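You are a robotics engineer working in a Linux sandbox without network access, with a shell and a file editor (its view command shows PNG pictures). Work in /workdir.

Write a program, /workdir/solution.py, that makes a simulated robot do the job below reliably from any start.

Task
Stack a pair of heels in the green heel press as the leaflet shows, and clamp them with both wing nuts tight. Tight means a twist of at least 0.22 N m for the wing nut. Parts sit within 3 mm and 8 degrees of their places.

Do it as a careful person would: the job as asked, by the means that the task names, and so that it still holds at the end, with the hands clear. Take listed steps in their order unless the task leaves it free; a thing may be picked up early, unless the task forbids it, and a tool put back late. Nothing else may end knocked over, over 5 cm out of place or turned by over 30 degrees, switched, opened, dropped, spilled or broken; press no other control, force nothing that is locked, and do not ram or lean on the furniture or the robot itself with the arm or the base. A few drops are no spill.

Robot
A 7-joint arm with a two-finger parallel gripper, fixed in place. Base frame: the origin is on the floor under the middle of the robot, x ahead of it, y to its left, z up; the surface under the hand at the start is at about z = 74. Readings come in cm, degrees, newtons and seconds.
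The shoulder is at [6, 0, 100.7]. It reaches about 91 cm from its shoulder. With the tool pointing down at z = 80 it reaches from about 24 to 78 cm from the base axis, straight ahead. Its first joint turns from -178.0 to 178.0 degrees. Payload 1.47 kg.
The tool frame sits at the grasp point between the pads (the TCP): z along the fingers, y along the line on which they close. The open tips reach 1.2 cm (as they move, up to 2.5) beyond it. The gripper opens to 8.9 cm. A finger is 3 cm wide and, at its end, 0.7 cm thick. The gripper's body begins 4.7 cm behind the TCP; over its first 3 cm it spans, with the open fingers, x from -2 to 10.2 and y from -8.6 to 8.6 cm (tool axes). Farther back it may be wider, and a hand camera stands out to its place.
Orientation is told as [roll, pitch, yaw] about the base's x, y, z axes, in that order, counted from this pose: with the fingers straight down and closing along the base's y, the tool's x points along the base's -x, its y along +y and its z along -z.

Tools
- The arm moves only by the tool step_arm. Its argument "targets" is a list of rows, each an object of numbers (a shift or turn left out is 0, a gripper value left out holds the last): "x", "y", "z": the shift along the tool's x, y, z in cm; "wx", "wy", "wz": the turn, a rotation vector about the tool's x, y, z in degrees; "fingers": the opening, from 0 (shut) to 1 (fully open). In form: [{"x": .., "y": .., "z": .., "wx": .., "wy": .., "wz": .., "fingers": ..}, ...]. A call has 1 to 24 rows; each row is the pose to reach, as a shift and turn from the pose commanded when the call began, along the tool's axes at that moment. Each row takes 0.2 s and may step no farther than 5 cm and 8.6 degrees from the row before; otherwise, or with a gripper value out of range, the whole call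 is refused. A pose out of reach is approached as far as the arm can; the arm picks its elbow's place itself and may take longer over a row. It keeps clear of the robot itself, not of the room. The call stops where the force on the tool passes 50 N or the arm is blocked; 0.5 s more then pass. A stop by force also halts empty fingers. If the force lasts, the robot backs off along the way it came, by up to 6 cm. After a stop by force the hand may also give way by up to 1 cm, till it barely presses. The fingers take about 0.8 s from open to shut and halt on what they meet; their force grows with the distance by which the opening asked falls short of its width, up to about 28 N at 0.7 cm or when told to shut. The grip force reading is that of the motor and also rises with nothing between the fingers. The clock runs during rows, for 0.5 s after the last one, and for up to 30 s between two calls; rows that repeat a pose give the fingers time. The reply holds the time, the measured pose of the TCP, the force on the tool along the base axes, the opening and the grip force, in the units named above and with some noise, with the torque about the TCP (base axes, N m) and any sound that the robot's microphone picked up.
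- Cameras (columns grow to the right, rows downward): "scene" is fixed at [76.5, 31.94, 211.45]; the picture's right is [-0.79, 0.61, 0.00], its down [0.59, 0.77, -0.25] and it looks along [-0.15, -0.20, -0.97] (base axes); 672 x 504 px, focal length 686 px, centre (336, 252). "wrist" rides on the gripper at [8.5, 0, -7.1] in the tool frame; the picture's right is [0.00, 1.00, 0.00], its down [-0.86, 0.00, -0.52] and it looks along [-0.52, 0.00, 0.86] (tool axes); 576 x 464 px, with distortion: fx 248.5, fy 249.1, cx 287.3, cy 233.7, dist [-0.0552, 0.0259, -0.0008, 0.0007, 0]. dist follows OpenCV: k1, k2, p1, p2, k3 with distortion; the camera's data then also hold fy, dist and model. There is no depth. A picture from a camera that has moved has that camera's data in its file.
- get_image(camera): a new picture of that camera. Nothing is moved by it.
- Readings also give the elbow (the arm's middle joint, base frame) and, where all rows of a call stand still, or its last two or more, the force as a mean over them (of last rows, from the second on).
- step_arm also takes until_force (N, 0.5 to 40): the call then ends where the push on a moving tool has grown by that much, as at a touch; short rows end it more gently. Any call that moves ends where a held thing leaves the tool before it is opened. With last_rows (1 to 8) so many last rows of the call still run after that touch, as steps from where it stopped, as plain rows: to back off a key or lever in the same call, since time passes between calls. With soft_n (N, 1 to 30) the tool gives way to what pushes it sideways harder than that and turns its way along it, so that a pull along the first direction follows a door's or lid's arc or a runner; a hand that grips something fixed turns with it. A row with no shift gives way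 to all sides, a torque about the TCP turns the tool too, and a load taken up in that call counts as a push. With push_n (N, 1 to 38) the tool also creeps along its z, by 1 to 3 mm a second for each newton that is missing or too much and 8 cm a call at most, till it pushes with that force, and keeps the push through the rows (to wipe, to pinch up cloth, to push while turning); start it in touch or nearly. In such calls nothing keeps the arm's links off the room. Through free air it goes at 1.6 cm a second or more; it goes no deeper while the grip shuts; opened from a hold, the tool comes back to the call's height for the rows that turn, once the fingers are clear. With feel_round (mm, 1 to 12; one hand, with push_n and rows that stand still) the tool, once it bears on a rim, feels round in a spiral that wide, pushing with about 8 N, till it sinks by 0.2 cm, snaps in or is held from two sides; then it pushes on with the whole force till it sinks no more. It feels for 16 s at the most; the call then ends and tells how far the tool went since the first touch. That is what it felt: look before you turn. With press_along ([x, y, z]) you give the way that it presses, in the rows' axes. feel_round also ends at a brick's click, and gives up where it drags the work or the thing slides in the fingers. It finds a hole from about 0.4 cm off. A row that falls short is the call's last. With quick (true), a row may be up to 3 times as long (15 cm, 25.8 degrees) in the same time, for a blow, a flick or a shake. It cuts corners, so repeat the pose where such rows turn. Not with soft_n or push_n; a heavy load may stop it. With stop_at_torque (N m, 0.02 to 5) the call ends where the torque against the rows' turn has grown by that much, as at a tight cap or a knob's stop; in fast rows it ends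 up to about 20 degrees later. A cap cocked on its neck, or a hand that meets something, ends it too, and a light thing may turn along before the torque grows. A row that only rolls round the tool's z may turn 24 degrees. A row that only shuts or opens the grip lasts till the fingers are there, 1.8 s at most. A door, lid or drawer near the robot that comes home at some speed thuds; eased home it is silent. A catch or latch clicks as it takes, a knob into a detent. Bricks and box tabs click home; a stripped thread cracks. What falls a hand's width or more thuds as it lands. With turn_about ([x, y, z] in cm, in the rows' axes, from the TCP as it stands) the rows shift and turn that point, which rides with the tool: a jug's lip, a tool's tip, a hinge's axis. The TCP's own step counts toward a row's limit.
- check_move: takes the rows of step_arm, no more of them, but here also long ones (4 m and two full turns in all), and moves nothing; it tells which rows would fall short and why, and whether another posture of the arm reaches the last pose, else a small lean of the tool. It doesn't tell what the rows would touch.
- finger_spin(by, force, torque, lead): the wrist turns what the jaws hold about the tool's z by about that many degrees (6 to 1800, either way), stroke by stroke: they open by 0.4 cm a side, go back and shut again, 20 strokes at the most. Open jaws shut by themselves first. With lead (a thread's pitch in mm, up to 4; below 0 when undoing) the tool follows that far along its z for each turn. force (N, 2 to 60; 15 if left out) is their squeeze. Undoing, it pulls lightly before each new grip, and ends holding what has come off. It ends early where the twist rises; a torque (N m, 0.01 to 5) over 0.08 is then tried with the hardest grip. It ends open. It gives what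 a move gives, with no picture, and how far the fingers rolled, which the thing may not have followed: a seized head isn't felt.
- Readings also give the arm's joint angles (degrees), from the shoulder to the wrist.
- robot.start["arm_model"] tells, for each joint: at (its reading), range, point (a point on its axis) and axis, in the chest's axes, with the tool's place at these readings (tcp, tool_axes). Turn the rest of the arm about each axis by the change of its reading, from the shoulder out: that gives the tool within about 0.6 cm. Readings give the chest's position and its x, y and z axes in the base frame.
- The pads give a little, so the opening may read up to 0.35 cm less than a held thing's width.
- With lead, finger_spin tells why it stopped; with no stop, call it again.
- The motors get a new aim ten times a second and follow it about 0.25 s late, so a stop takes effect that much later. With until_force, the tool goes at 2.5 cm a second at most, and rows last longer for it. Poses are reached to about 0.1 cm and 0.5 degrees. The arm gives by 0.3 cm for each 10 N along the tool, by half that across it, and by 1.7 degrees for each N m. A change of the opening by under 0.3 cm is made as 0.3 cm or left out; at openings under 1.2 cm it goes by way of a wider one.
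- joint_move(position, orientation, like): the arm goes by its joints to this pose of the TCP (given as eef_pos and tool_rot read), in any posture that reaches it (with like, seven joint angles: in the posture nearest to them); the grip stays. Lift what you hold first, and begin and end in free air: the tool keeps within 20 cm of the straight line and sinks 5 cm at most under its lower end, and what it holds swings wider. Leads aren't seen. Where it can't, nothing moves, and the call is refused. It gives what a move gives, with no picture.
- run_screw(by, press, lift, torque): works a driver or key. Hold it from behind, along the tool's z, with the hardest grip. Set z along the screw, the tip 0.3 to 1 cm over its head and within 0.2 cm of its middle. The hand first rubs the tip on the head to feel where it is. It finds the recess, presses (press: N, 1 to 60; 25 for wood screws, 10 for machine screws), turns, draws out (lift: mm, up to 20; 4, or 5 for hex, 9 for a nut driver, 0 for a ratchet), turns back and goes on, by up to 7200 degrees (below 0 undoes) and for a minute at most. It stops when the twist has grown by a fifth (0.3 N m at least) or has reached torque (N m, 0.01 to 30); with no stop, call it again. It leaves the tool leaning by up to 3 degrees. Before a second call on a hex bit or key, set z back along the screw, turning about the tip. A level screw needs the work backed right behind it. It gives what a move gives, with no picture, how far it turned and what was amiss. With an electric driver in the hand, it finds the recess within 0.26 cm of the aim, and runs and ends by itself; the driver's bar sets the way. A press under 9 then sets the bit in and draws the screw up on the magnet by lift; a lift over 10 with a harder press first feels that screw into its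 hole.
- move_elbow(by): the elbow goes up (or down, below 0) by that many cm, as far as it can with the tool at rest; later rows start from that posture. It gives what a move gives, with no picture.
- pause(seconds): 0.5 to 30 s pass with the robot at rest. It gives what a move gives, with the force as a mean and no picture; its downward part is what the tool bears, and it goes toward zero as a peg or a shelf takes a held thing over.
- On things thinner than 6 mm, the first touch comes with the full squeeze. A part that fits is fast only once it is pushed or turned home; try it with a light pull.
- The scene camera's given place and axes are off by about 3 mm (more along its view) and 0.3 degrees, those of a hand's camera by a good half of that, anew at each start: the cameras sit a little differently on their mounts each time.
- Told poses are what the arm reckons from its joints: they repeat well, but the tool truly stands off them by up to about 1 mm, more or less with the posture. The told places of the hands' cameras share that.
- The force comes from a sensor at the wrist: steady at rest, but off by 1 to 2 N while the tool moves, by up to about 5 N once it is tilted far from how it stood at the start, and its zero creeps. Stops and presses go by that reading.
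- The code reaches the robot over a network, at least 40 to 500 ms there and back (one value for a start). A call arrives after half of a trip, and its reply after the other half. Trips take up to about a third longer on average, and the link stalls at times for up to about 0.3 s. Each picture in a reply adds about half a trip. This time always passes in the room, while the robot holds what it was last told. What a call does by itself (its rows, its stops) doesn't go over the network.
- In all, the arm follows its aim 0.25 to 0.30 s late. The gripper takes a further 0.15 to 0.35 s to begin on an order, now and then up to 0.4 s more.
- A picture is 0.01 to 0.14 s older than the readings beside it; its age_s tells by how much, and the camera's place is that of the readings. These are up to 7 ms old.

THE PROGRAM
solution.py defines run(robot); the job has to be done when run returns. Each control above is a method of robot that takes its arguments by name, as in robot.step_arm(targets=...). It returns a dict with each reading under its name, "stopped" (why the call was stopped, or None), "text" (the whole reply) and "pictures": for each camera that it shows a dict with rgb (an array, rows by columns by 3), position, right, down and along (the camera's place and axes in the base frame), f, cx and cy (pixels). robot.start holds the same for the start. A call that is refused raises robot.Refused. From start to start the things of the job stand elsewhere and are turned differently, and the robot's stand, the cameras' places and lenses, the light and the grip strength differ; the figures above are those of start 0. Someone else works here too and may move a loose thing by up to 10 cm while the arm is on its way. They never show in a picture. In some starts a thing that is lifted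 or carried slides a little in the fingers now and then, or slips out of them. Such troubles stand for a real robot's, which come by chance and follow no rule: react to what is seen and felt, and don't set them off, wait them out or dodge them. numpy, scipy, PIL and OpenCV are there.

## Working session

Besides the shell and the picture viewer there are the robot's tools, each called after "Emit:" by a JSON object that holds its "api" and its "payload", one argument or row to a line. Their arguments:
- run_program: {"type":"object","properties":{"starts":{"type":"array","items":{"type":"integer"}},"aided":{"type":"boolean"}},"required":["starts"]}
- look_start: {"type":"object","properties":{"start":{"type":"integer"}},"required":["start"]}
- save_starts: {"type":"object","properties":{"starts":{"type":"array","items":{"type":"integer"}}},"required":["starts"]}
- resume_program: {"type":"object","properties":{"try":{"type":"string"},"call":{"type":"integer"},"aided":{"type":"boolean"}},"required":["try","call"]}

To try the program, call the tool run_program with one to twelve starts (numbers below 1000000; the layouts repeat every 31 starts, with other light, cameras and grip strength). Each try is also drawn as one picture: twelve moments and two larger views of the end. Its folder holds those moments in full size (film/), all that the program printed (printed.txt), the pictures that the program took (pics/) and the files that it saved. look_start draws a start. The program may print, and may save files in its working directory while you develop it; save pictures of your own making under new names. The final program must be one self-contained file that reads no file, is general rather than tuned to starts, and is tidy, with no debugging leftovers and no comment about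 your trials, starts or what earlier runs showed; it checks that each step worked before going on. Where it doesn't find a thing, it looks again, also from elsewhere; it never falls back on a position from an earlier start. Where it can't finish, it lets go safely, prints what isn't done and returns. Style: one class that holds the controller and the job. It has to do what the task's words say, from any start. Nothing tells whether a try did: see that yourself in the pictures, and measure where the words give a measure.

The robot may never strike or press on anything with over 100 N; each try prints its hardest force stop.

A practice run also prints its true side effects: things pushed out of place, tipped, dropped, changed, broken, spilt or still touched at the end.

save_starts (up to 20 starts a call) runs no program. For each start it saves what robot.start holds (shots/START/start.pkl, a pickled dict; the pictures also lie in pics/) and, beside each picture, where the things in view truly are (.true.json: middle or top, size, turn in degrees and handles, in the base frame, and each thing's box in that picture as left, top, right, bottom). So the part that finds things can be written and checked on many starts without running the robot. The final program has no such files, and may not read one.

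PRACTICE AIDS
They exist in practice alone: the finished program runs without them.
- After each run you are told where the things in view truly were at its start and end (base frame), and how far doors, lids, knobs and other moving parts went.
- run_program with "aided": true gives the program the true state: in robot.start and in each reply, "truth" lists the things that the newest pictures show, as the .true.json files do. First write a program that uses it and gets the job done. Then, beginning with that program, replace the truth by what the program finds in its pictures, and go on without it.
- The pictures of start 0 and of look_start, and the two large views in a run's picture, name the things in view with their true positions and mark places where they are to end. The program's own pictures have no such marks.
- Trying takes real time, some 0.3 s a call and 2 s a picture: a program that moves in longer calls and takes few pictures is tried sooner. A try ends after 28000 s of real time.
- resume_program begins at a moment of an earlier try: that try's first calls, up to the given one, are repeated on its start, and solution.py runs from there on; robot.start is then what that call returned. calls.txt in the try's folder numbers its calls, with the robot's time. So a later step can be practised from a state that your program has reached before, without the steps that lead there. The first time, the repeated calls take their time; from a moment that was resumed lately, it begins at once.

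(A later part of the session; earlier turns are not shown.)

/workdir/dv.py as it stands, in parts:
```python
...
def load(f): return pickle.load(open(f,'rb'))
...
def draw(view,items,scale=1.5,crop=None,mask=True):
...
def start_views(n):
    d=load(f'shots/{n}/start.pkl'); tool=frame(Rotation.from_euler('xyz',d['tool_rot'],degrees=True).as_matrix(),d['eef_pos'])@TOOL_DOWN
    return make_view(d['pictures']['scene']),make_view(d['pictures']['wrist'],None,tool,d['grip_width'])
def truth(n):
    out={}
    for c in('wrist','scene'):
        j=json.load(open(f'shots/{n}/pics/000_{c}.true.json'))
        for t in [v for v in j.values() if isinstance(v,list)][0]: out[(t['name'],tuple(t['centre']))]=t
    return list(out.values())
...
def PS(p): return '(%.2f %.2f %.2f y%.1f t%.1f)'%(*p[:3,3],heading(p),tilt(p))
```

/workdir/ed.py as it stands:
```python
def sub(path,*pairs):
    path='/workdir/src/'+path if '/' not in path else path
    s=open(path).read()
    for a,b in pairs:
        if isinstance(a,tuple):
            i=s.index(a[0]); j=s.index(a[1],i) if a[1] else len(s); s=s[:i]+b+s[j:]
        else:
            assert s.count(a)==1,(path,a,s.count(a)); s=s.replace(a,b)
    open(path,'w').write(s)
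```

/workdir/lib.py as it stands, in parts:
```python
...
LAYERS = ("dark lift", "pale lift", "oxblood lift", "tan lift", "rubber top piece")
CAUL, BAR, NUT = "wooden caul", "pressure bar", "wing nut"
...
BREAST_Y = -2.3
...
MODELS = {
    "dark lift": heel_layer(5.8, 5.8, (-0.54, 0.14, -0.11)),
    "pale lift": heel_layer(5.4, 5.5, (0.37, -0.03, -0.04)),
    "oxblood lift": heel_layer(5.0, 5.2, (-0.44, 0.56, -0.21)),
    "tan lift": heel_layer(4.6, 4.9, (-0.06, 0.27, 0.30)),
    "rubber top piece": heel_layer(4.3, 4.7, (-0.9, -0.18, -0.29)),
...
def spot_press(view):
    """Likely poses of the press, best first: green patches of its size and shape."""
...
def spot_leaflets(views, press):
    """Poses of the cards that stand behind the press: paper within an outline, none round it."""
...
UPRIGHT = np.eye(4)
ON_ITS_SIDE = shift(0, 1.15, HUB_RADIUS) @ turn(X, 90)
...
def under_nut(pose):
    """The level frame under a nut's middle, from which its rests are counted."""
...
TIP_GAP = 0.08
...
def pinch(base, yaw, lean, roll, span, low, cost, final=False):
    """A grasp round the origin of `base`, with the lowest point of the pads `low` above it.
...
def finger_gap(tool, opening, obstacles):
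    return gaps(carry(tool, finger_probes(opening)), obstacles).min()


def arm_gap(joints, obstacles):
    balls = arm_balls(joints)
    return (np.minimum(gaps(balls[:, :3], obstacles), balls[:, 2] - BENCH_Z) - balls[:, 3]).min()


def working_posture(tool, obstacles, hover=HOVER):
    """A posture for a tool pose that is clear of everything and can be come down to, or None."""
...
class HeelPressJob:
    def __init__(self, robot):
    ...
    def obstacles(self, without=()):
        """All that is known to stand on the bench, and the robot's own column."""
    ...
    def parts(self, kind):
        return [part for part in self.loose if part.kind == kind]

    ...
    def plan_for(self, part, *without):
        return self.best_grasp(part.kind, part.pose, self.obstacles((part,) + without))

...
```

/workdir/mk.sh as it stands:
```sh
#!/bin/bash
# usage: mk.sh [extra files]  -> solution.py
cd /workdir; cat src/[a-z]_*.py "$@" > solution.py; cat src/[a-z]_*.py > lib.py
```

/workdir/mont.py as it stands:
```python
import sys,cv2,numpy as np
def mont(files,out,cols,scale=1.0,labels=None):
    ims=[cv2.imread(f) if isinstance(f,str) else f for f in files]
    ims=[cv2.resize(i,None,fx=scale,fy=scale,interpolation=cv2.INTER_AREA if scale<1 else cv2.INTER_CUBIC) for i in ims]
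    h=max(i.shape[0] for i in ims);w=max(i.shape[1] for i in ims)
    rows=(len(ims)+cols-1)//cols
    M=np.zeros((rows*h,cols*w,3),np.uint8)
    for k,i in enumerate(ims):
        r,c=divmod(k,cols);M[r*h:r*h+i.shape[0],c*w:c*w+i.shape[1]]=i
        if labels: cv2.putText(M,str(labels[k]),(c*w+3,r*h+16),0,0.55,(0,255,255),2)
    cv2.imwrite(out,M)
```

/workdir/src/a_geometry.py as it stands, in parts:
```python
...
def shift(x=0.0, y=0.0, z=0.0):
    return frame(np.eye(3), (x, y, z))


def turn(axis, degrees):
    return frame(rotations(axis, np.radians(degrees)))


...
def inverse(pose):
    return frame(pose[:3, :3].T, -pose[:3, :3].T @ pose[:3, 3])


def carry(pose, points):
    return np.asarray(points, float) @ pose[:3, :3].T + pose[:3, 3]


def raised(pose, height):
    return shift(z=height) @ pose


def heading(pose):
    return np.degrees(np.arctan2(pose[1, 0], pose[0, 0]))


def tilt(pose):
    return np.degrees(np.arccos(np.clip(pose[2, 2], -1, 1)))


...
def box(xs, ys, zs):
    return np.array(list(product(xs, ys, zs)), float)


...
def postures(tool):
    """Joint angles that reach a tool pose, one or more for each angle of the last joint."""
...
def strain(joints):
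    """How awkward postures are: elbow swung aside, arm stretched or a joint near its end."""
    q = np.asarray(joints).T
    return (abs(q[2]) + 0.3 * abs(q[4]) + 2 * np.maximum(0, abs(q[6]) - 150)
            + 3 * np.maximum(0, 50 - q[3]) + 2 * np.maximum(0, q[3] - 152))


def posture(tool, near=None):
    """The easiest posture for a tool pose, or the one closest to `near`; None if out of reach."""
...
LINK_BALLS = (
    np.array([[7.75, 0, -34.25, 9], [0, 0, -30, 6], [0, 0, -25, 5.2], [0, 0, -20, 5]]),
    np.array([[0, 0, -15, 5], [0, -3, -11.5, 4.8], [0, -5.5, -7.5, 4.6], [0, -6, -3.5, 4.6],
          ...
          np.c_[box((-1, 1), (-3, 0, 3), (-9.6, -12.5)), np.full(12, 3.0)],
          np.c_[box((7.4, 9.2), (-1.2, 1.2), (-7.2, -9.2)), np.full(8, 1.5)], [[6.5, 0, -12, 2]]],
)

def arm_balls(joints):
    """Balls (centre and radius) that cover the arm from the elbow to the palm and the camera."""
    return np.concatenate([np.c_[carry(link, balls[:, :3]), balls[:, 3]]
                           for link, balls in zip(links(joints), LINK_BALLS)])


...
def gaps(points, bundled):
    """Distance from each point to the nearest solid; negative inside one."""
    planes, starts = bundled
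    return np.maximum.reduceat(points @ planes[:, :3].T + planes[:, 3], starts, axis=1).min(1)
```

View /workdir/v/a.png

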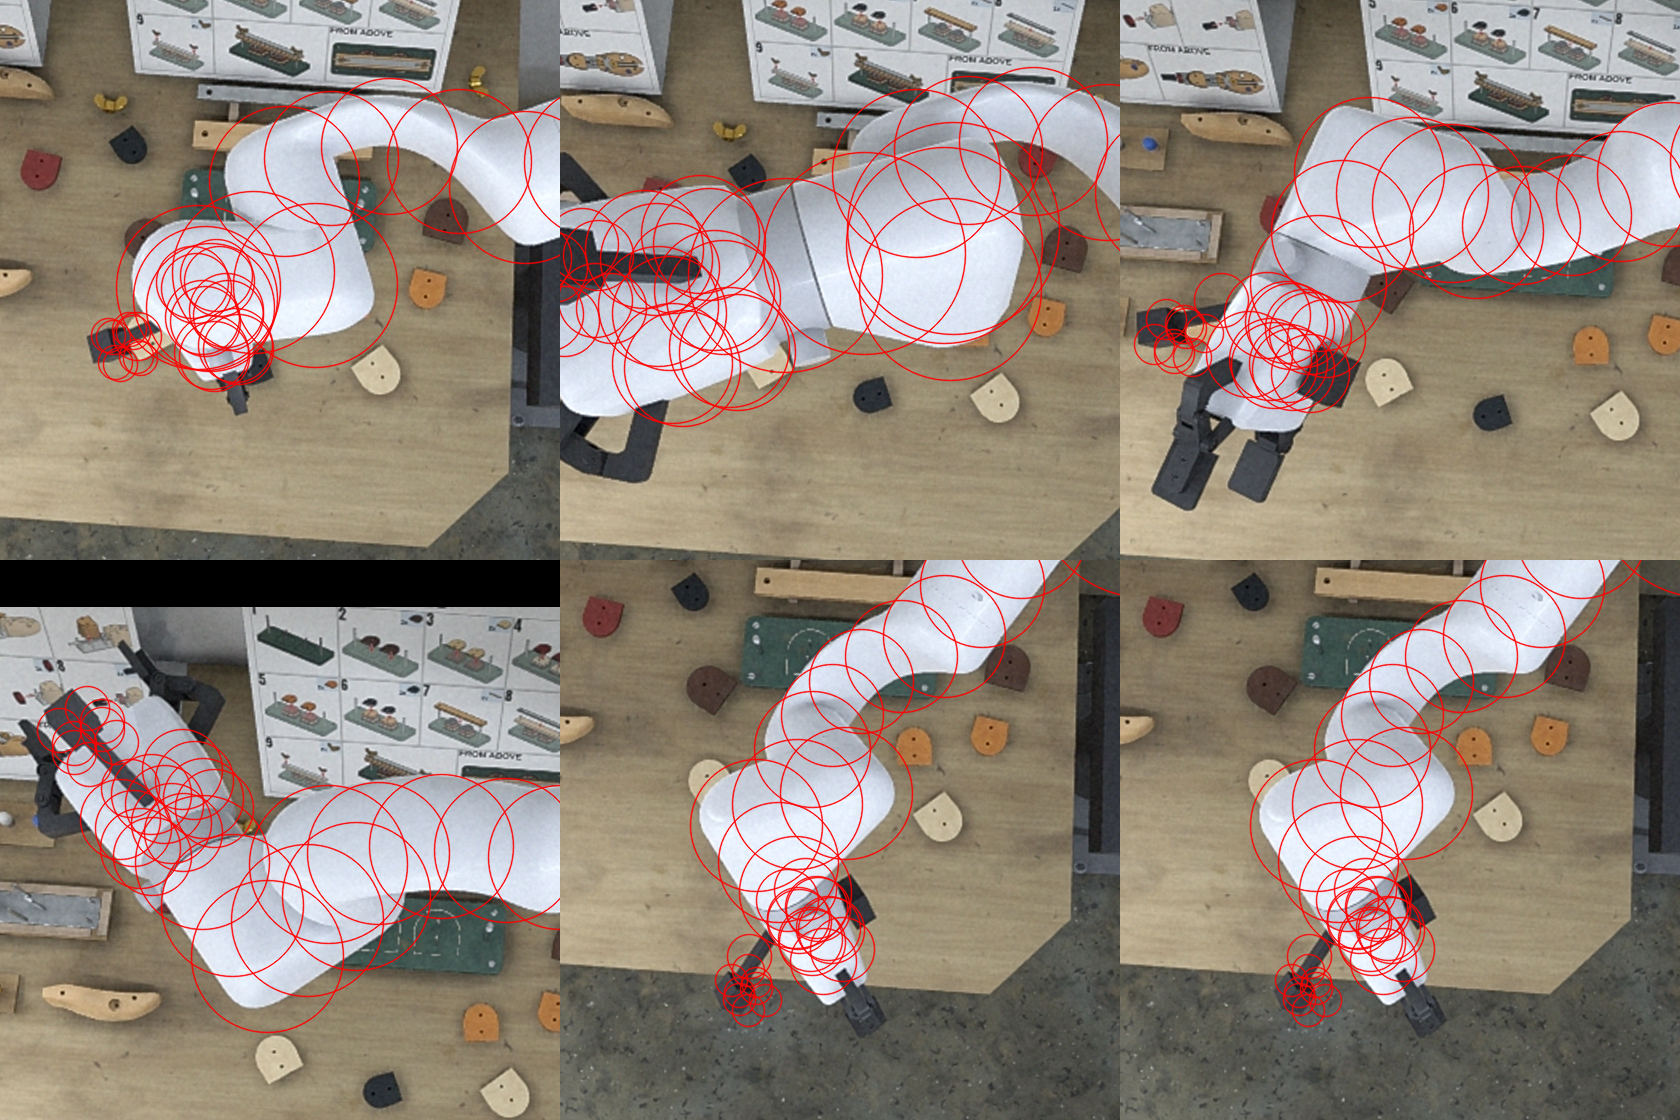

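View /workdir/runs/021_start9/film.png

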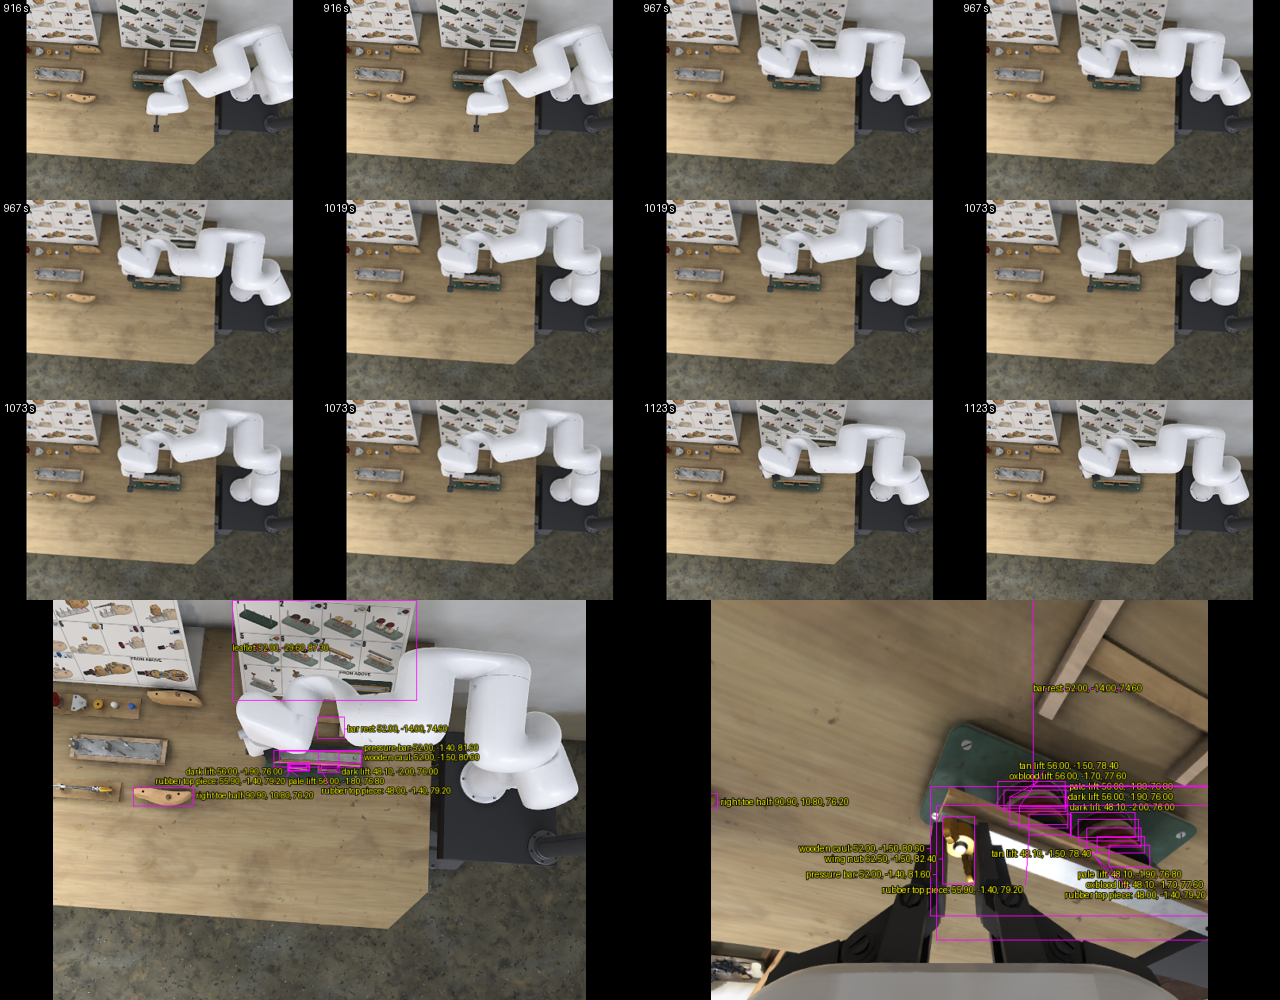

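```bash
cd /workdir && python - <<'EOF'
from ed import sub
sub('a_geometry.py',
('''    np.array([[7.75, 0, -34.25, 9], [0, 0, -30, 6], [0, 0, -25, 5.2], [0, 0, -20, 5]]),''',
'''    np.array([[7.75, -8, -34.25, 8], [6, 0, -34.25, 8], [0, 0, -30, 6], [0, 0, -25, 5.2],
              [0, 0, -20, 5]]),'''),
('''          np.c_[box((7.4, 9.2), (-1.2, 1.2), (-7.2, -9.2)), np.full(8, 1.5)], [[6.5, 0, -12, 2]]],''',
'''          np.c_[box((7.4, 9.2), (-1.2, 1.2), (-7.2, -9.2)), np.full(8, 1.5)],
          [[6.5, 0, -12, 2], [-3.5, 0, -12, 2.4]]],'''))
EOF
./mk.sh dbg/trace.py; ls shots | tr '\n' ' '; python - <<'EOF'
from dv import *
for t in truth(10): print({k:v for k,v in t.items() if k not in('box',)})
EOF
```

```text
0 1 10 11 12 13 14 15 16 17 18 19 2 20 21 22 23 24 25 26 27 28 29 3 30 31 4 5 6 7 8 9 {'name': 'dark lift', 'centre': [76.3, 6.8, 74.4], 'size': [5.8, 5.8, 0.8], 'yaw': 175.0, 'tilt': 0, 'foot_top_z': [74.0, 74.8]}
{'name': 'dark lift', 'centre': [25.3, -19.7, 74.4], 'size': [5.8, 5.8, 0.8], 'yaw': 98.0, 'tilt': 0, 'foot_top_z': [74.0, 74.8]}
{'name': 'pale lift', 'centre': [34.2, -15.2, 74.4], 'size': [5.4, 5.5, 0.8], 'yaw': 126.0, 'tilt': 0, 'foot_top_z': [74.0, 74.8]}
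{'name': 'pale lift', 'centre': [68.7, -5.9, 74.4], 'size': [5.4, 5.5, 0.8], 'yaw': -109.0, 'tilt': 0, 'foot_top_z': [74.0, 74.8]}
{'name': 'oxblood lift', 'centre': [57.1, 1.2, 74.4], 'size': [5.0, 5.2, 0.8], 'yaw': 160.0, 'tilt': 0, 'foot_top_z': [74.0, 74.8]}
{'name': 'oxblood lift', 'centre': [44.8, 0.7, 74.4], 'size': [5.0, 5.2, 0.8], 'yaw': -88.0, 'tilt': 0, 'foot_top_z': [74.0, 74.8]}
{'name': 'tan lift', 'centre': [78.8, -7.0, 74.4], 'size': [4.6, 4.9, 0.8], 'yaw': 6.0, 'tilt': 0, 'foot_top_z': [74.0, 74.8]}
{'name': 'tan lift', 'centre': [33.0, 5.7, 74.4], 'size': [4.6, 4.9, 0.8], 'yaw': -66.0, 'tilt': 0, 'foot_top_z': [74.0, 74.8]}
{'name': 'rubber top piece', 'centre': [66.7, -16.8, 74.4], 'size': [4.3, 4.7, 0.8], 'yaw': 161.0, 'tilt': 0, 'foot_top_z': [74.0, 74.8]}
{'name': 'rubber top piece', 'centre': [60.5, 10.2, 74.4], 'size': [4.3, 4.7, 0.8], 'yaw': -94.0, 'tilt': 0, 'foot_top_z': [74.0, 74.8]}
{'name': 'wooden caul', 'centre': [29.5, -11.6, 75.2], 'size': [24.0, 3.6, 1.2], 'yaw': 69.0, 'tilt': 3, 'foot_top_z': [74.0, 76.3]}
{'name': 'pressure bar', 'centre': [52.0, -22.3, 75.6], 'size': [24.0, 2.0, 0.8], 'yaw': 180.0, 'tilt': 0, 'foot_top_z': [75.2, 76.0]}
{'name': 'wing nut', 'centre': [79.8, -24.7, 74.8], 'size': [4.4, 1.7, 2.3], 'yaw': 86.0, 'tilt': 90, 'foot_top_z': [74.0, 75.7]}
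{'name': 'wing nut', 'centre': [36.7, 13.4, 74.8], 'size': [4.4, 1.7, 2.3], 'yaw': -67.0, 'tilt': 90, 'foot_top_z': [74.0, 75.7]}
{'name': 'bar rest', 'centre': [52.0, -19.0, 74.6], 'size': [15.2, 9.6, 1.2], 'yaw': 180.0, 'tilt': 0, 'foot_top_z': [74.0, 75.2]}
{'name': 'leaflet', 'centre': [52.0, -34.6, 87.3], 'size': [42.0, 19.3, 26.5], 'yaw': 180.0, 'tilt': 0, 'foot_top_z': [74.0, 100.5]}
```

```bash
cd /workdir && cat > t12.py <<'EOF'
import sys
from dv import *
def offline(n):
    f=f'v/tjob{n}.pkl'
    j=HeelPressJob.__new__(HeelPressJob)
    if os.path.exists(f) and 'new' not in sys.argv: vars(j).update(load(f)); return j
    d=load(f'shots/{n}/start.pkl'); j.__init__(SimpleNamespace(start=d)); V=start_views(n); T=truth(n)
    P=lambda t: shift(*t['centre'][:2],74)@turn(Z,t['yaw'])
    r=[t for t in T if t['name']=='bar rest']; b=[t for t in T if t['name']==BAR]
    j.rack=P(r[0]) if r else P(b[0])@shift(y=-3.3)
    g=max([x for v in V for x in spot_press(v)],key=lambda a:a[0])[1]
    if carry(inverse(g),j.rack[:3,3])[1]<0: g=g@turn(Z,180)
    j.press=g; j.leaflets=spot_leaflets(V,g)
    for t in T:
        k=t['name']
        if k in LAYERS: p=P(t)@shift(y=-(BREAST_Y+MODELS[k].length/2))
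        elif k in (CAUL,BAR): p=raised(P(t),t['centre'][2]-74-MODELS[k].thickness/2)
        elif k==NUT: p=P(t)@(UPRIGHT if t['tilt']<45 else ON_ITS_SIDE)
        else: continue
        j.loose.append(SimpleNamespace(kind=k,pose=p,views=[],trust=1))
    j.robot=None; pickle.dump(vars(j),open(f,'wb')); return j
if __name__=='__main__':
  for n in range(int(sys.argv[1]),31,2):
    j=offline(n); out=[]
    nuts=j.parts(NUT); others=[p for p in j.loose if p.kind!=NUT]
    worst=[]
    for p in others:
        g=j.plan_for(p,*j.parts(CAUL))
        worst.append('-' if g is None else 'F' if g.final else 'r')
        if g is None: out.append(p.kind+PS(p.pose))
    j.loose=nuts
    j.stacked=[SimpleNamespace(kind=CAUL,pose=j.press@shift(z=5.6)),SimpleNamespace(kind=BAR,pose=j.press@shift(z=6.8))]
    for p in nuts:
        g=j.plan_for(p)
        out.append('t%.0f '%(tilt(p.pose))+('NONE'+PS(p.pose) if g is None else '%s c%.0f l%.0f s%.0f w%.1f'%('F' if g.final else 'r',g.cost,180-tilt(g.tool),strain(g.joints),g.span)))
    print(n,len(j.leaflets),''.join(worst),out,flush=True)
EOF
(timeout 550 python t12.py 0 > v/o0.txt 2>&1 & timeout 550 python t12.py 1 > v/o1.txt 2>&1; wait; sort -n v/o0.txt v/o1.txt | head -40)
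```

```text
0 2 FFFFrFFF-FFF ['rubber top piece(67.05 -12.91 74.00 y-78.0 t0.0)', 't90 F c24 l0 s26 w4.4', 't90 F c18 l10 s35 w4.4']
1 2 FrFFFFFFFFFF ['t90 F c14 l10 s3 w4.4', 't90 F c14 l10 s6 w4.4']
2 2 FFF-FFFFFFFF ['pale lift(56.65 -47.17 74.00 y-161.0 t0.0)', 't90 F c12 l45 s22 w4.4', 't90 F c2 l63 s21 w4.4']
3 2 FrFFrFFFFFFF ['t90 F c15 l45 s38 w4.4', 't90 F c23 l55 s61 w4.4']
4 2 rFFFFrFFFFFF ['t90 NONE(78.20 6.97 74.80 y-154.0 t90.0)', 't90 F c14 l45 s30 w4.4']
5 2 FFFFFrrFrrFF ['t90 F c39 l0 s2 w4.4', 't90 NONE(25.40 -10.69 74.80 y-15.0 t90.0)']
6 2 rFFFFFFFFFFF ['t90 F c4 l55 s23 w4.4', 't0 F c0 l0 s0 w1.6']
7 2 FFFFFFFFrFFF ['t90 F c27 l55 s40 w4.4', 't90 r c66 l30 s30 w2.3']
8 2 FFFFFFFFFFFF ['t90 F c3 l63 s30 w4.4', 't90 F c27 l55 s49 w4.4']
9 2 FrFFFrFFFFFF ['t90 r c58 l0 s28 w2.3', 't90 r c83 l0 s89 w2.3']
10 2 FFFrrFFFFFFF ['t90 r c64 l30 s6 w4.4', 't90 r c60 l15 s16 w2.3']
11 2 FrFFFFFFFFFF ['t90 NONE(63.06 12.15 74.80 y34.0 t90.0)', 't90 r c63 l15 s35 w2.3']
12 2 FrFFFFFFFFFF ['t90 F c5 l55 s28 w4.4', 't90 r c63 l30 s7 w2.3']
13 2 FFFFFFFFFFFF ['t90 F c21 l45 s56 w4.4', 't90 NONE(53.41 -1.86 74.80 y108.0 t90.0)']
14 2 FFFFFFFrFFFF ['t90 NONE(78.12 -20.12 74.80 y-117.0 t90.0)', 't90 F c16 l45 s42 w4.4']
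15 2 FFFFFFFFFFFF ['t90 r c64 l0 s1 w4.4', 't90 r c55 l0 s5 w2.3']
16 2 FFFrFFrFrFFF ['t90 F c32 l0 s0 w4.4', 't0 F c2 l0 s21 w1.6']
17 2 FrFFFFFFFFFF ['t90 NONE(86.82 5.16 74.80 y137.0 t90.0)', 't90 r c63 l30 s4 w2.3']
18 2 FFFFFFFFFFFF ['t90 F c24 l0 s25 w4.4', 't90 F c2 l63 s27 w4.4']
19 2 FFFFFFFFFFFF ['t90 NONE(53.69 8.91 74.80 y52.0 t90.0)', 't90 F c23 l0 s20 w4.4']
20 2 FFFFFFrrFFFF ['t90 F c12 l55 s53 w4.4', 't90 r c73 l30 s51 w4.4']
21 2 FFFFFFFFrFFF ['t90 F c22 l0 s2 w4.4', 't0 F c0 l0 s1 w1.6']
22 2 FrFFFFrFrrFF ['t90 F c14 l10 s4 w4.4', 't90 NONE(25.75 -10.30 74.80 y95.0 t90.0)']
23 2 FFFFFFFFFFFF ['t90 r c59 l15 s3 w2.3', 't90 F c20 l45 s54 w4.4']
24 2 FFFFFFFFFFFF ['t90 F c22 l0 s1 w4.4', 't90 F c8 l55 s39 w4.4']
25 2 FFFFrrFFFFFF ['t90 F c14 l10 s8 w4.4', 't90 r c76 l45 s25 w2.8']
26 2 FFFFFrFrFFFF ['t90 r c63 l30 s10 w2.3', 't90 r c72 l15 s62 w2.3']
27 2 FrFFFFFrFFFF ['t90 F c13 l45 s28 w4.4', 't90 F c23 l32 s23 w4.4']
28 2 FrFFFFFFFFFF ['t90 F c24 l10 s9 w4.4', 't90 F c10 l63 s55 w4.4']
29 2 FFFrFFFFrFFF ['t90 F c2 l63 s27 w4.4', 't90 r c63 l30 s10 w2.3']
30 2 FFFFFrFFrFFF ['t90 r c82 l45 s26 w2.8', 't90 NONE(26.33 -9.22 74.80 y-54.0 t90.0)']
```

```bash
cd /workdir && cat > t13.py <<'EOF'
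import sys
from t12 import *
for n in map(int,sys.argv[1:]):
    j=offline(n); nuts=j.parts(NUT); j.loose=nuts
    if os.path.exists(f'v/cal{n}.pkl'): j.press=load(f'v/cal{n}.pkl')[0]
    j.stacked=[SimpleNamespace(kind=CAUL,pose=j.press@shift(z=5.6)),SimpleNamespace(kind=BAR,pose=j.press@shift(z=6.8))]
    for p in nuts:
        g=j.plan_for(p)
        if g is not None and g.cost<70: continue
        ob=j.obstacles((p,)); u=under_nut(p.pose); print(n,'under',PS(u),'in press',carry(inverse(j.press),u[:3,3]),'leaf',[carry(inverse(l),u[:3,3])[:2] for l in j.leaflets], g and g.cost)
        pts=carry(inverse(u)@p.pose,np.concatenate(MODELS[NUT].pieces))
        for yaw in range(0,360,15):
            y=carry(turn(Z,-yaw),pts)[:,1]; span=np.ptp(y); ok=[]
            for lean,roll in product((-20,0,10,20,30,40,50,60),(0,-12,12)):
                g=pinch(u@turn(Z,yaw)@shift(y=(y.max()+y.min())/2),0,lean,roll,span,TIP_GAP,0)
                fg=min(finger_gap(g.tool,span+.7,ob),finger_gap(g.tool,span,ob))
                if fg<.15: continue
                q=working_posture(g.tool,ob)
                if q is not None: ok.append('%d%s(%.0f)'%(lean,{0:'',-12:'-',12:'+'}[roll],strain(q)))
            if ok: print('   yaw',yaw,'span %.1f'%span,' '.join(ok[:7]))
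EOF
(python t13.py 4 5 11 13 14 > v/o0.txt 2>&1 & python t13.py 17 19 22 30 > v/o1.txt 2>&1; wait; cat v/o0.txt v/o1.txt | cut -c1-170 | head -100)
```

```text
4 under (77.70 8.00 74.00 y-154.0 t0.0) in press [-15.58  -4.43  -0.12] leaf [array([-15.74, -22.86]), array([ 38.42, -22.24])] None
   yaw 0 span 2.3 0+(43)
   yaw 120 span 4.2 30-(17) 40-(18) 50-(27)
   yaw 135 span 3.7 10-(25)
   yaw 150 span 3.4 0+(24) 10-(7) 20-(8)
   yaw 165 span 2.9 10(2) 10-(10) 10+(7) 20-(7)
   yaw 180 span 2.3 0-(8) 10(5) 10-(6) 10+(6) 20-(6)
   yaw 195 span 2.9 0-(7) 10(4) 10-(3)
   yaw 210 span 3.4 0-(5) 10(7) 10-(1)
   yaw 330 span 3.4 -20+(8)
5 under (25.10 -11.80 74.00 y-15.0 t0.0) in press [26.76 20.37 -0.15] leaf [array([26.63,  1.92]), array([80.05,  2.05])] None
   yaw 270 span 4.4 60-(84)
   yaw 285 span 4.4 60-(65)
11 under (63.70 11.20 74.00 y34.0 t0.0) in press [-11.66  -7.63  -0.2 ] leaf [array([-11.71, -26.29]), array([ 41.55, -25.72])] 72.42952323525687
   yaw 0 span 2.3 -20-(8) 0(2) 0-(6) 0+(8) 10-(8) 20-(9) 30-(1)
   yaw 15 span 2.9 -20-(9) 0(2) 0-(6) 0+(8) 10(7) 10-(5) 10+(9)
   yaw 30 span 3.4 -20(7) -20-(9) -20+(6) 0(2) 0-(5) 0+(2) 10(5)
   yaw 45 span 3.7 -20(7) -20-(14) -20+(9) 0(2) 0-(5) 0+(2) 10(6)
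   yaw 60 span 4.2 -20(11) -20-(13) -20+(10) 0(2) 0-(2) 0+(1) 10(5)
   yaw 75 span 4.4 -20+(7) 0(2) 0-(1) 0+(2) 10(7) 10-(10) 10+(3)
   yaw 90 span 4.4 -20+(9) 10+(2) 20+(5)
   yaw 165 span 2.9 -20+(13) 30+(83)
   yaw 180 span 2.3 0(14) 0-(8) 0+(44) 10+(49) 20+(46) 30+(45)
   yaw 195 span 2.9 0(2) 0+(15) 10+(26) 20+(27) 30+(25) 40+(19)
   yaw 210 span 3.4 0+(5) 10(3) 10-(3) 10+(8) 20(7) 20-(6) 20+(9)
   yaw 225 span 3.7 10(7) 10-(5) 10+(10) 20(7) 20-(9) 20+(14) 30(11)
   yaw 240 span 4.2 0-(1) 10(8) 10-(7) 10+(9) 20(11) 20-(10) 20+(13)
   yaw 255 span 4.4 -20-(8) 0(2) 0-(2) 10(6) 10-(9) 20-(7) 30-(10)
   yaw 270 span 4.4 -20-(5) 20-(9) 30-(16) 40-(16) 50(30) 50-(26) 60(27)
   yaw 285 span 4.4 30-(17) 40-(21) 50-(28) 60-(25)
   yaw 300 span 4.2 60-(64)
   yaw 345 span 2.9 10-(11) 20-(18) 30-(40)
13 under (54.50 -1.50 74.00 y108.0 t0.0) in press [ 3.5 -7.   0. ] leaf [array([  3.61, -25.13]), array([ 57.58, -25.92])] None
   yaw 0 span 2.3 30-(20)
   yaw 45 span 3.7 -20-(51) 20-(54)
   yaw 60 span 4.2 -20-(23) 0(40) 0-(51) 0+(7) 10(46) 10-(64) 10+(23)
   yaw 75 span 4.4 0(55) 0-(19) 0+(40) 10(60) 10-(30) 10+(48) 20(60)
   yaw 90 span 4.4 -20+(29) 10-(11) 10+(64) 20(35) 20+(60)
   yaw 105 span 4.4 -20+(6)
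   yaw 180 span 2.3 50+(72)
   yaw 195 span 2.9 60+(34)
   yaw 210 span 3.4 40+(15) 50+(18) 60+(28)
   yaw 225 span 3.7 20+(16) 30+(5) 40+(7) 50+(7) 60(28)
   yaw 240 span 4.2 0(4) 0-(7) 0+(12) 20+(23) 40+(5) 50(6) 50+(7)
   yaw 255 span 4.4 0(3) 0-(10) 0+(7) 10(2) 10-(17) 10+(14) 40(3)
   yaw 270 span 4.4 20-(28) 30-(62) 40-(6) 50(11) 50-(6) 60(36) 60+(28)
   yaw 285 span 4.4 20-(6) 40-(13) 50-(12)
14 under (77.10 -19.60 74.00 y-117.0 t0.0) in press [-25.1  18.6   0. ] leaf [array([-25.52,  -0.45]), array([29.47,  0.3 ])] None
   yaw 0 span 2.3 20+(10) 30+(55)
   yaw 15 span 2.9 30+(17) 40+(20) 50+(25) 60+(42)
   yaw 30 span 3.4 20(27) 30(16) 30+(14) 40(19) 40+(21) 50(19) 50+(28)
   yaw 45 span 3.7 10(22) 20(9) 30(15) 40(21) 40-(42) 40+(22) 50(22)
   yaw 60 span 4.2 20-(44) 30(15) 30-(14) 40(23) 40-(23) 50(30) 50-(28)
   yaw 75 span 4.4 20-(9) 30-(15) 40-(19) 50-(30)
   yaw 90 span 4.4 10-(17) 20-(10) 30-(14) 40-(23) 50-(57)
   yaw 105 span 4.4 10(2) 10-(10) 20(2) 20-(7) 30-(15)
   yaw 120 span 4.2 10(2) 10-(6) 20-(5) 30-(5)
   yaw 135 span 3.7 0-(8) 10-(4) 20-(2) 30-(9)
   yaw 150 span 3.4 0-(6) 10(7) 10-(2) 20-(6)
   yaw 165 span 2.9 0-(6) 10-(2)
   yaw 180 span 2.3 -20-(10) 0-(2) 10-(6)
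   yaw 195 span 2.9 -20-(10) 0-(3) 10-(7)
   yaw 210 span 3.4 -20(27) -20-(9)
   yaw 225 span 3.7 -20(9)
   yaw 240 span 4.2 -20+(44)
   yaw 255 span 4.4 -20+(9)
   yaw 270 span 4.4 -20+(10)
   yaw 285 span 4.4 -20(49) -20+(31)
   yaw 300 span 4.2 -20+(40)
   yaw 315 span 3.7 0+(14)
17 under (87.60 6.00 74.00 y137.0 t0.0) in press [-24.   26.6   0. ] leaf [array([-25.57,   7.85]), array([29.87,  8.25])] None
19 under (54.60 8.20 74.00 y52.0 t0.0) in press [-6.2 -6.4  0. ] leaf [array([ -6.42, -24.76]), array([ 48.37, -24.68])] None
   yaw 105 span 4.4 -20-(0)
   yaw 120 span 4.2 10-(65) 20-(61)
   yaw 135 span 3.7 10-(43) 10+(36)
   yaw 285 span 4.4 20+(0) 30+(74) 40+(9) 50+(11) 60+(41)
   yaw 300 span 4.2 50(14) 50+(4) 60(40) 60-(25)
   yaw 315 span 3.7 50(2) 50-(13) 60-(45)
   yaw 330 span 3.4 40-(7) 50-(7)
22 under (26.90 -10.20 74.00 y95.0 t0.0) in press [24.6 18.2  0. ] leaf [array([24.81,  0.11]), array([79.29,  0.36])] None
   yaw 15 span 2.9 10+(30)
   yaw 30 span 3.4 10+(27)
   yaw 45 span 3.7 10+(58) 20+(48)
   yaw 60 span 4.2 20+(56)
   yaw 75 span 4.4 20+(85)
   yaw 165 span 2.9 30-(35) 50-(46) 60(89)
   yaw 180 span 2.3 60-(74)
   yaw 255 span 4.4 -20-(24)
   yaw 270 span 4.4 -20-(38)
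30 under (78.10 -9.80 74.00 y143.0 t0.0) in press [-26.6  18.3   0. ] leaf [array([-25.4 ,   0.09]), array([29.3 , -1.08])] 82.18479222819123
   yaw 0 span 2.3 -20+(10)
   yaw 15 span 2.9 -20+(8)
   yaw 30 span 3.4 -20+(22)
   yaw 45 span 3.7 -20+(46) 0+(70)
   yaw 60 span 4.2 0+(21)
   yaw 105 span 4.4 30+(45)
   yaw 120 span 4.2 30+(16) 40+(17) 50+(18) 60+(60)
   yaw 135 span 3.7 10+(4) 20(29) 20+(10) 30(19) 30+(16) 40(20) 40+(18)
   yaw 150 span 3.4 10(10) 20(11) 30(15) 40(17) 40-(57) 40+(25) 50(21)
   yaw 165 span 2.9 20-(34) 30(16) 30-(14) 40(22) 40-(23) 50(33) 50-(20)
```

```bash
cd /workdir && tail -n 22 v/o1.txt | cut -c1-150 | grep -A12 "^30 under (2"; python - <<'EOF'
from dv import *
ims=[]
for n,p in ((17,(87.6,6,74)),(5,(25.1,-11.8,74)),(22,(26.9,-10.2,74)),(14,(77.1,-19.6,74))):
    v=start_views(n)[0]; ims.append(draw(v,[],2.4,(p,110),False))
cv2.imwrite('v/a.png',np.vstack([np.hstack(ims[:2]),np.hstack(ims[2:])]))
for t in truth(17):
    if t['name'] in('leaflet','bar rest','wing nut',BAR): print(t)
EOF
```

```text
30 under (25.40 -9.90 74.00 y-54.0 t0.0) in press [26.1 18.4  0. ] leaf [array([27.3 ,  0.02]), array([82.  , -1.35])] None
   yaw 45 span 3.7 -20-(36)
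   yaw 105 span 4.4 30+(89)
   yaw 210 span 3.4 20+(55)
   yaw 255 span 4.4 30(70)
   yaw 285 span 4.4 50(55) 60+(84)
   yaw 300 span 4.2 40-(60) 50(75) 50-(43) 60(76)
   yaw 315 span 3.7 40-(75) 50-(42) 60-(67)
{'name': 'pressure bar', 'centre': [75.1, -14.4, 75.6], 'size': [24.0, 2.0, 0.8], 'yaw': -88.0, 'tilt': 0, 'foot_top_z': [75.2, 76.0], 'box': [240, 130, 347, 163]}
{'name': 'wing nut', 'centre': [87.6, 6.0, 74.8], 'size': [4.4, 1.7, 2.3], 'yaw': 137.0, 'tilt': 90, 'foot_top_z': [74.0, 75.7], 'box': [186, 102, 201, 120]}
{'name': 'wing nut', 'centre': [72.1, -44.4, 74.8], 'size': [4.4, 1.7, 2.3], 'yaw': -27.0, 'tilt': 90, 'foot_top_z': [74.0, 75.7], 'box': [422, 126, 436, 145]}
```

View /workdir/v/a.png

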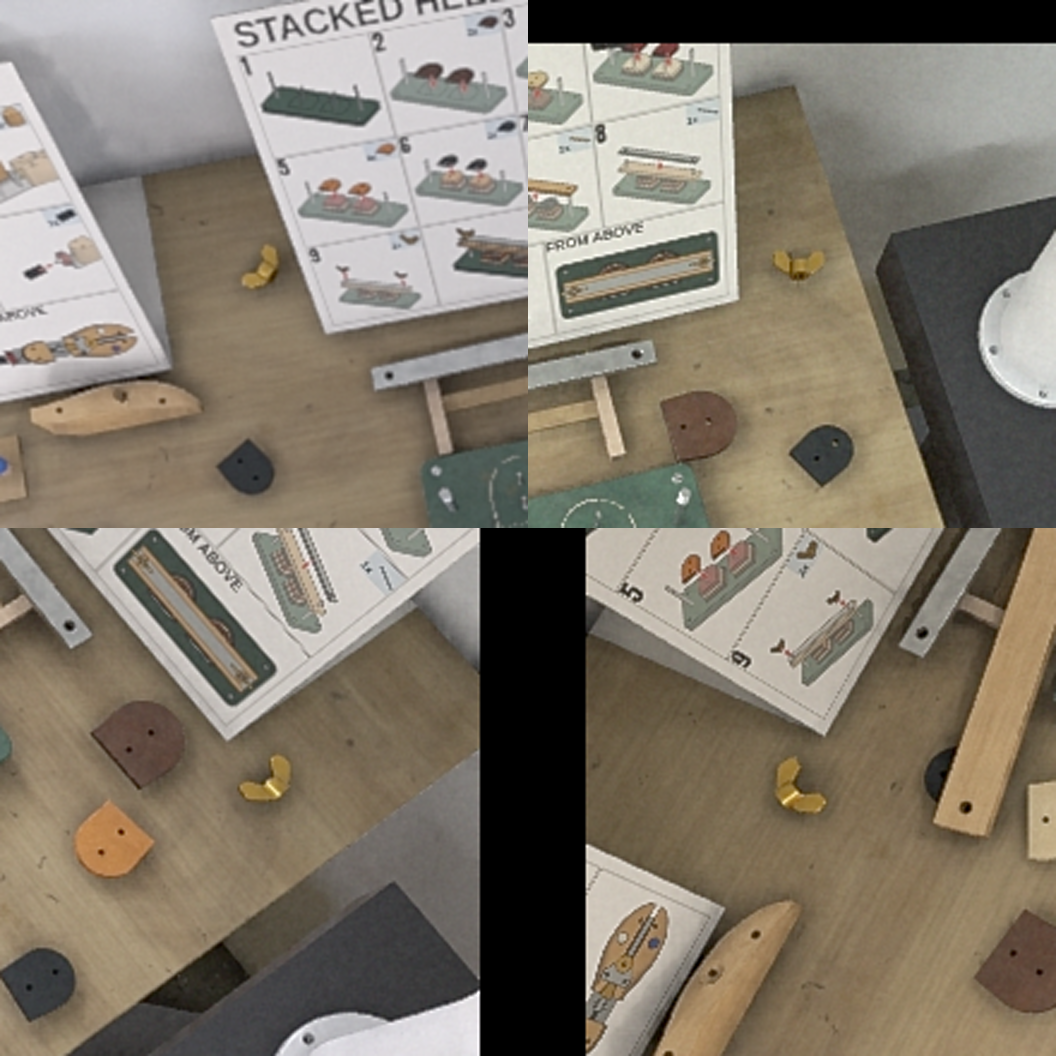

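```bash
cd /workdir && cat > t14.py <<'EOF'
import sys
from t12 import *
n=int(sys.argv[1]); j=offline(n); nuts=j.parts(NUT); j.loose=nuts
j.stacked=[SimpleNamespace(kind=CAUL,pose=j.press@shift(z=5.6)),SimpleNamespace(kind=BAR,pose=j.press@shift(z=6.8))]
p=nuts[int(sys.argv[2])]; ob=j.obstacles((p,)); u=under_nut(p.pose); print(PS(j.press),[PS(l) for l in j.leaflets])
pts=carry(inverse(u)@p.pose,np.concatenate(MODELS[NUT].pieces)); R=[]
for yaw in range(0,360,10):
    y=carry(turn(Z,-yaw),pts)[:,1]; span=np.ptp(y)
    for lean,roll in product(range(-60,71,10),(0,-12,12,-24,24)):
        g=pinch(u@turn(Z,yaw)@shift(y=(y.max()+y.min())/2),0,lean,roll,span,TIP_GAP,0)
        fg=min(finger_gap(g.tool,span+.7,ob),finger_gap(g.tool,span,ob))
        if fg<-.6: continue
        Q=postures(g.tool)
        if not len(Q): continue
        q=posture(g.tool); ag=arm_gap(q,ob); b=arm_balls(q); i=(np.minimum(gaps(b[:,:3],ob),b[:,2]-74)-b[:,3]).argmin()
        R.append((min(fg,ag),'yaw %d (abs %.0f) lean %d roll %d span %.1f fg %.2f ag %.2f st %.0f ball %d'%(yaw,(heading(u)+yaw+180)%360-180,lean,roll,span,fg,ag,strain(q),i),b[i].round(1),q.round()))
for r in sorted(R,key=lambda r:-r[0])[:22]: print(*r[1:])
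EOF
python t14.py 17 0
```

```text
(61.00 -18.00 74.00 y-90.0 t0.0) ['(79.56 -19.51 74.10 y-90.4 t0.0)', '(79.26 35.84 74.10 y-89.8 t0.0)']
yaw 100 (abs -123) lean -10 roll 24 span 4.4 fg 0.77 ag 0.44 st 30 ball 56 [84.4  4.9 87.4  3. ] [  7.  73.  -1.  41. -11.  41. 138.]
yaw 340 (abs 117) lean -20 roll -24 span 3.1 fg 0.41 ag 0.55 st 6 ball 64 [81.  13.1 81.8  1.5] [   6.   68.   -1.   54.  -14.   29. -105.]
yaw 190 (abs -33) lean 60 roll 12 span 2.7 fg 0.23 ag 0.33 st 53 ball 29 [81.  13.1 79.8  1.4] [ 38.  81. -53.  74.  -0.  -7.  72.]
yaw 0 (abs 137) lean -40 roll -12 span 2.3 fg 0.22 ag 0.35 st 15 ball 60 [82.3 11.5 84.3  3. ] [  7.  68.  -0.  57. -49.  27. -96.]
yaw 220 (abs -3) lean 60 roll -12 span 3.5 fg 0.35 ag 0.19 st 51 ball 29 [80.2 13.3 78.9  1.4] [ 37.  81. -51.  74.   1. -10.  54.]
yaw 170 (abs -53) lean 50 roll 24 span 2.7 fg 0.39 ag 0.11 st 27 ball 50 [80.5 12.  83.   3. ] [  7.  65.  -1.  63. -86.  23. 123.]
yaw 350 (abs 127) lean -40 roll -24 span 2.7 fg 0.08 ag 0.56 st 19 ball 68 [78.2 13.8 77.   1.5] [  5.  65.  -1.  63. -61.  18. -78.]
yaw 330 (abs 107) lean -10 roll -24 span 3.4 fg 1.24 ag -0.02 st 21 ball 64 [82.7 13.4 83.2  1.5] [   6.   72.   -4.   45.   -2.   38. -102.]
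yaw 220 (abs -3) lean 50 roll -12 span 3.5 fg 0.30 ag -0.03 st 25 ball 56 [81.  12.2 83.6  3. ] [  5.  66.   1.  62. -80.  19.  84.]
yaw 240 (abs 17) lean 40 roll -24 span 4.2 fg -0.03 ag 0.06 st 19 ball 56 [81.2 12.3 84.1  3. ] [  7.  66.  -2.  61. -57.  18.  48.]
yaw 60 (abs -163) lean -40 roll 24 span 4.2 fg -0.03 ag 0.06 st 19 ball 54 [81.2 12.3 84.1  3. ] [   7.   66.   -2.   61.  -57.   18. -132.]
yaw 180 (abs -43) lean 60 roll 24 span 2.3 fg -0.04 ag 0.88 st 54 ball 50 [78.5 11.5 81.1  3. ] [ 38.  82. -53.  77.   2. -14.  75.]
yaw 340 (abs 117) lean -30 roll -24 span 3.1 fg 0.57 ag -0.05 st 13 ball 64 [80.7 13.7 80.1  1.5] [  5.  67.   1.  57. -39.  27. -87.]
yaw 160 (abs -63) lean 40 roll 24 span 3.1 fg 0.83 ag -0.10 st 20 ball 66 [86.2  2.8 88.9  1.5] [  9.  67.  -3.  58. -57.  28. 108.]
yaw 200 (abs -23) lean 40 roll 0 span 3.1 fg -0.11 ag 0.03 st 15 ball 50 [82.1 11.8 83.7  3. ] [  8.  69.  -2.  55. -41.  27.  63.]
yaw 20 (abs 157) lean -40 roll 0 span 3.1 fg -0.11 ag 0.03 st 15 ball 60 [82.1 11.8 83.7  3. ] [   8.   69.   -2.   55.  -41.   27. -117.]
yaw 190 (abs -33) lean 70 roll 12 span 2.7 fg 0.64 ag -0.11 st 71 ball 29 [80.4 13.6 78.   1.4] [ 46.  96. -71.  76.   2. -10.  90.]
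yaw 90 (abs -133) lean -20 roll 24 span 4.4 fg -0.13 ag -0.06 st 5 ball 43 [84.7  2.8 85.5  1.4] [  7.  68.  -2.  54.  -8.  28. 150.]
yaw 80 (abs -143) lean -20 roll 24 span 4.4 fg -0.13 ag 0.54 st 34 ball 43 [84.1  3.4 85.5  1.4] [ 14.  71. -16.  50.   1.  32. 159.]
yaw 110 (abs -113) lean -10 roll 24 span 4.4 fg 1.15 ag -0.13 st 17 ball 56 [84.7  4.3 87.3  3. ] [  5.  72.  -1.  45.  -4.  38. 123.]
yaw 140 (abs -83) lean 30 roll 24 span 3.5 fg 1.30 ag -0.15 st 85 ball 51 [83.7 12.8 88.2  3. ] [ 21.  82. -36.  34.   4.  46.  96.]
yaw 340 (abs 117) lean -10 roll -24 span 3.1 fg 0.20 ag -0.15 st 15 ball 52 [83.1  4.3 86.3  3. ] [   4.   71.   -1.   46.    3.   37. -117.]
```

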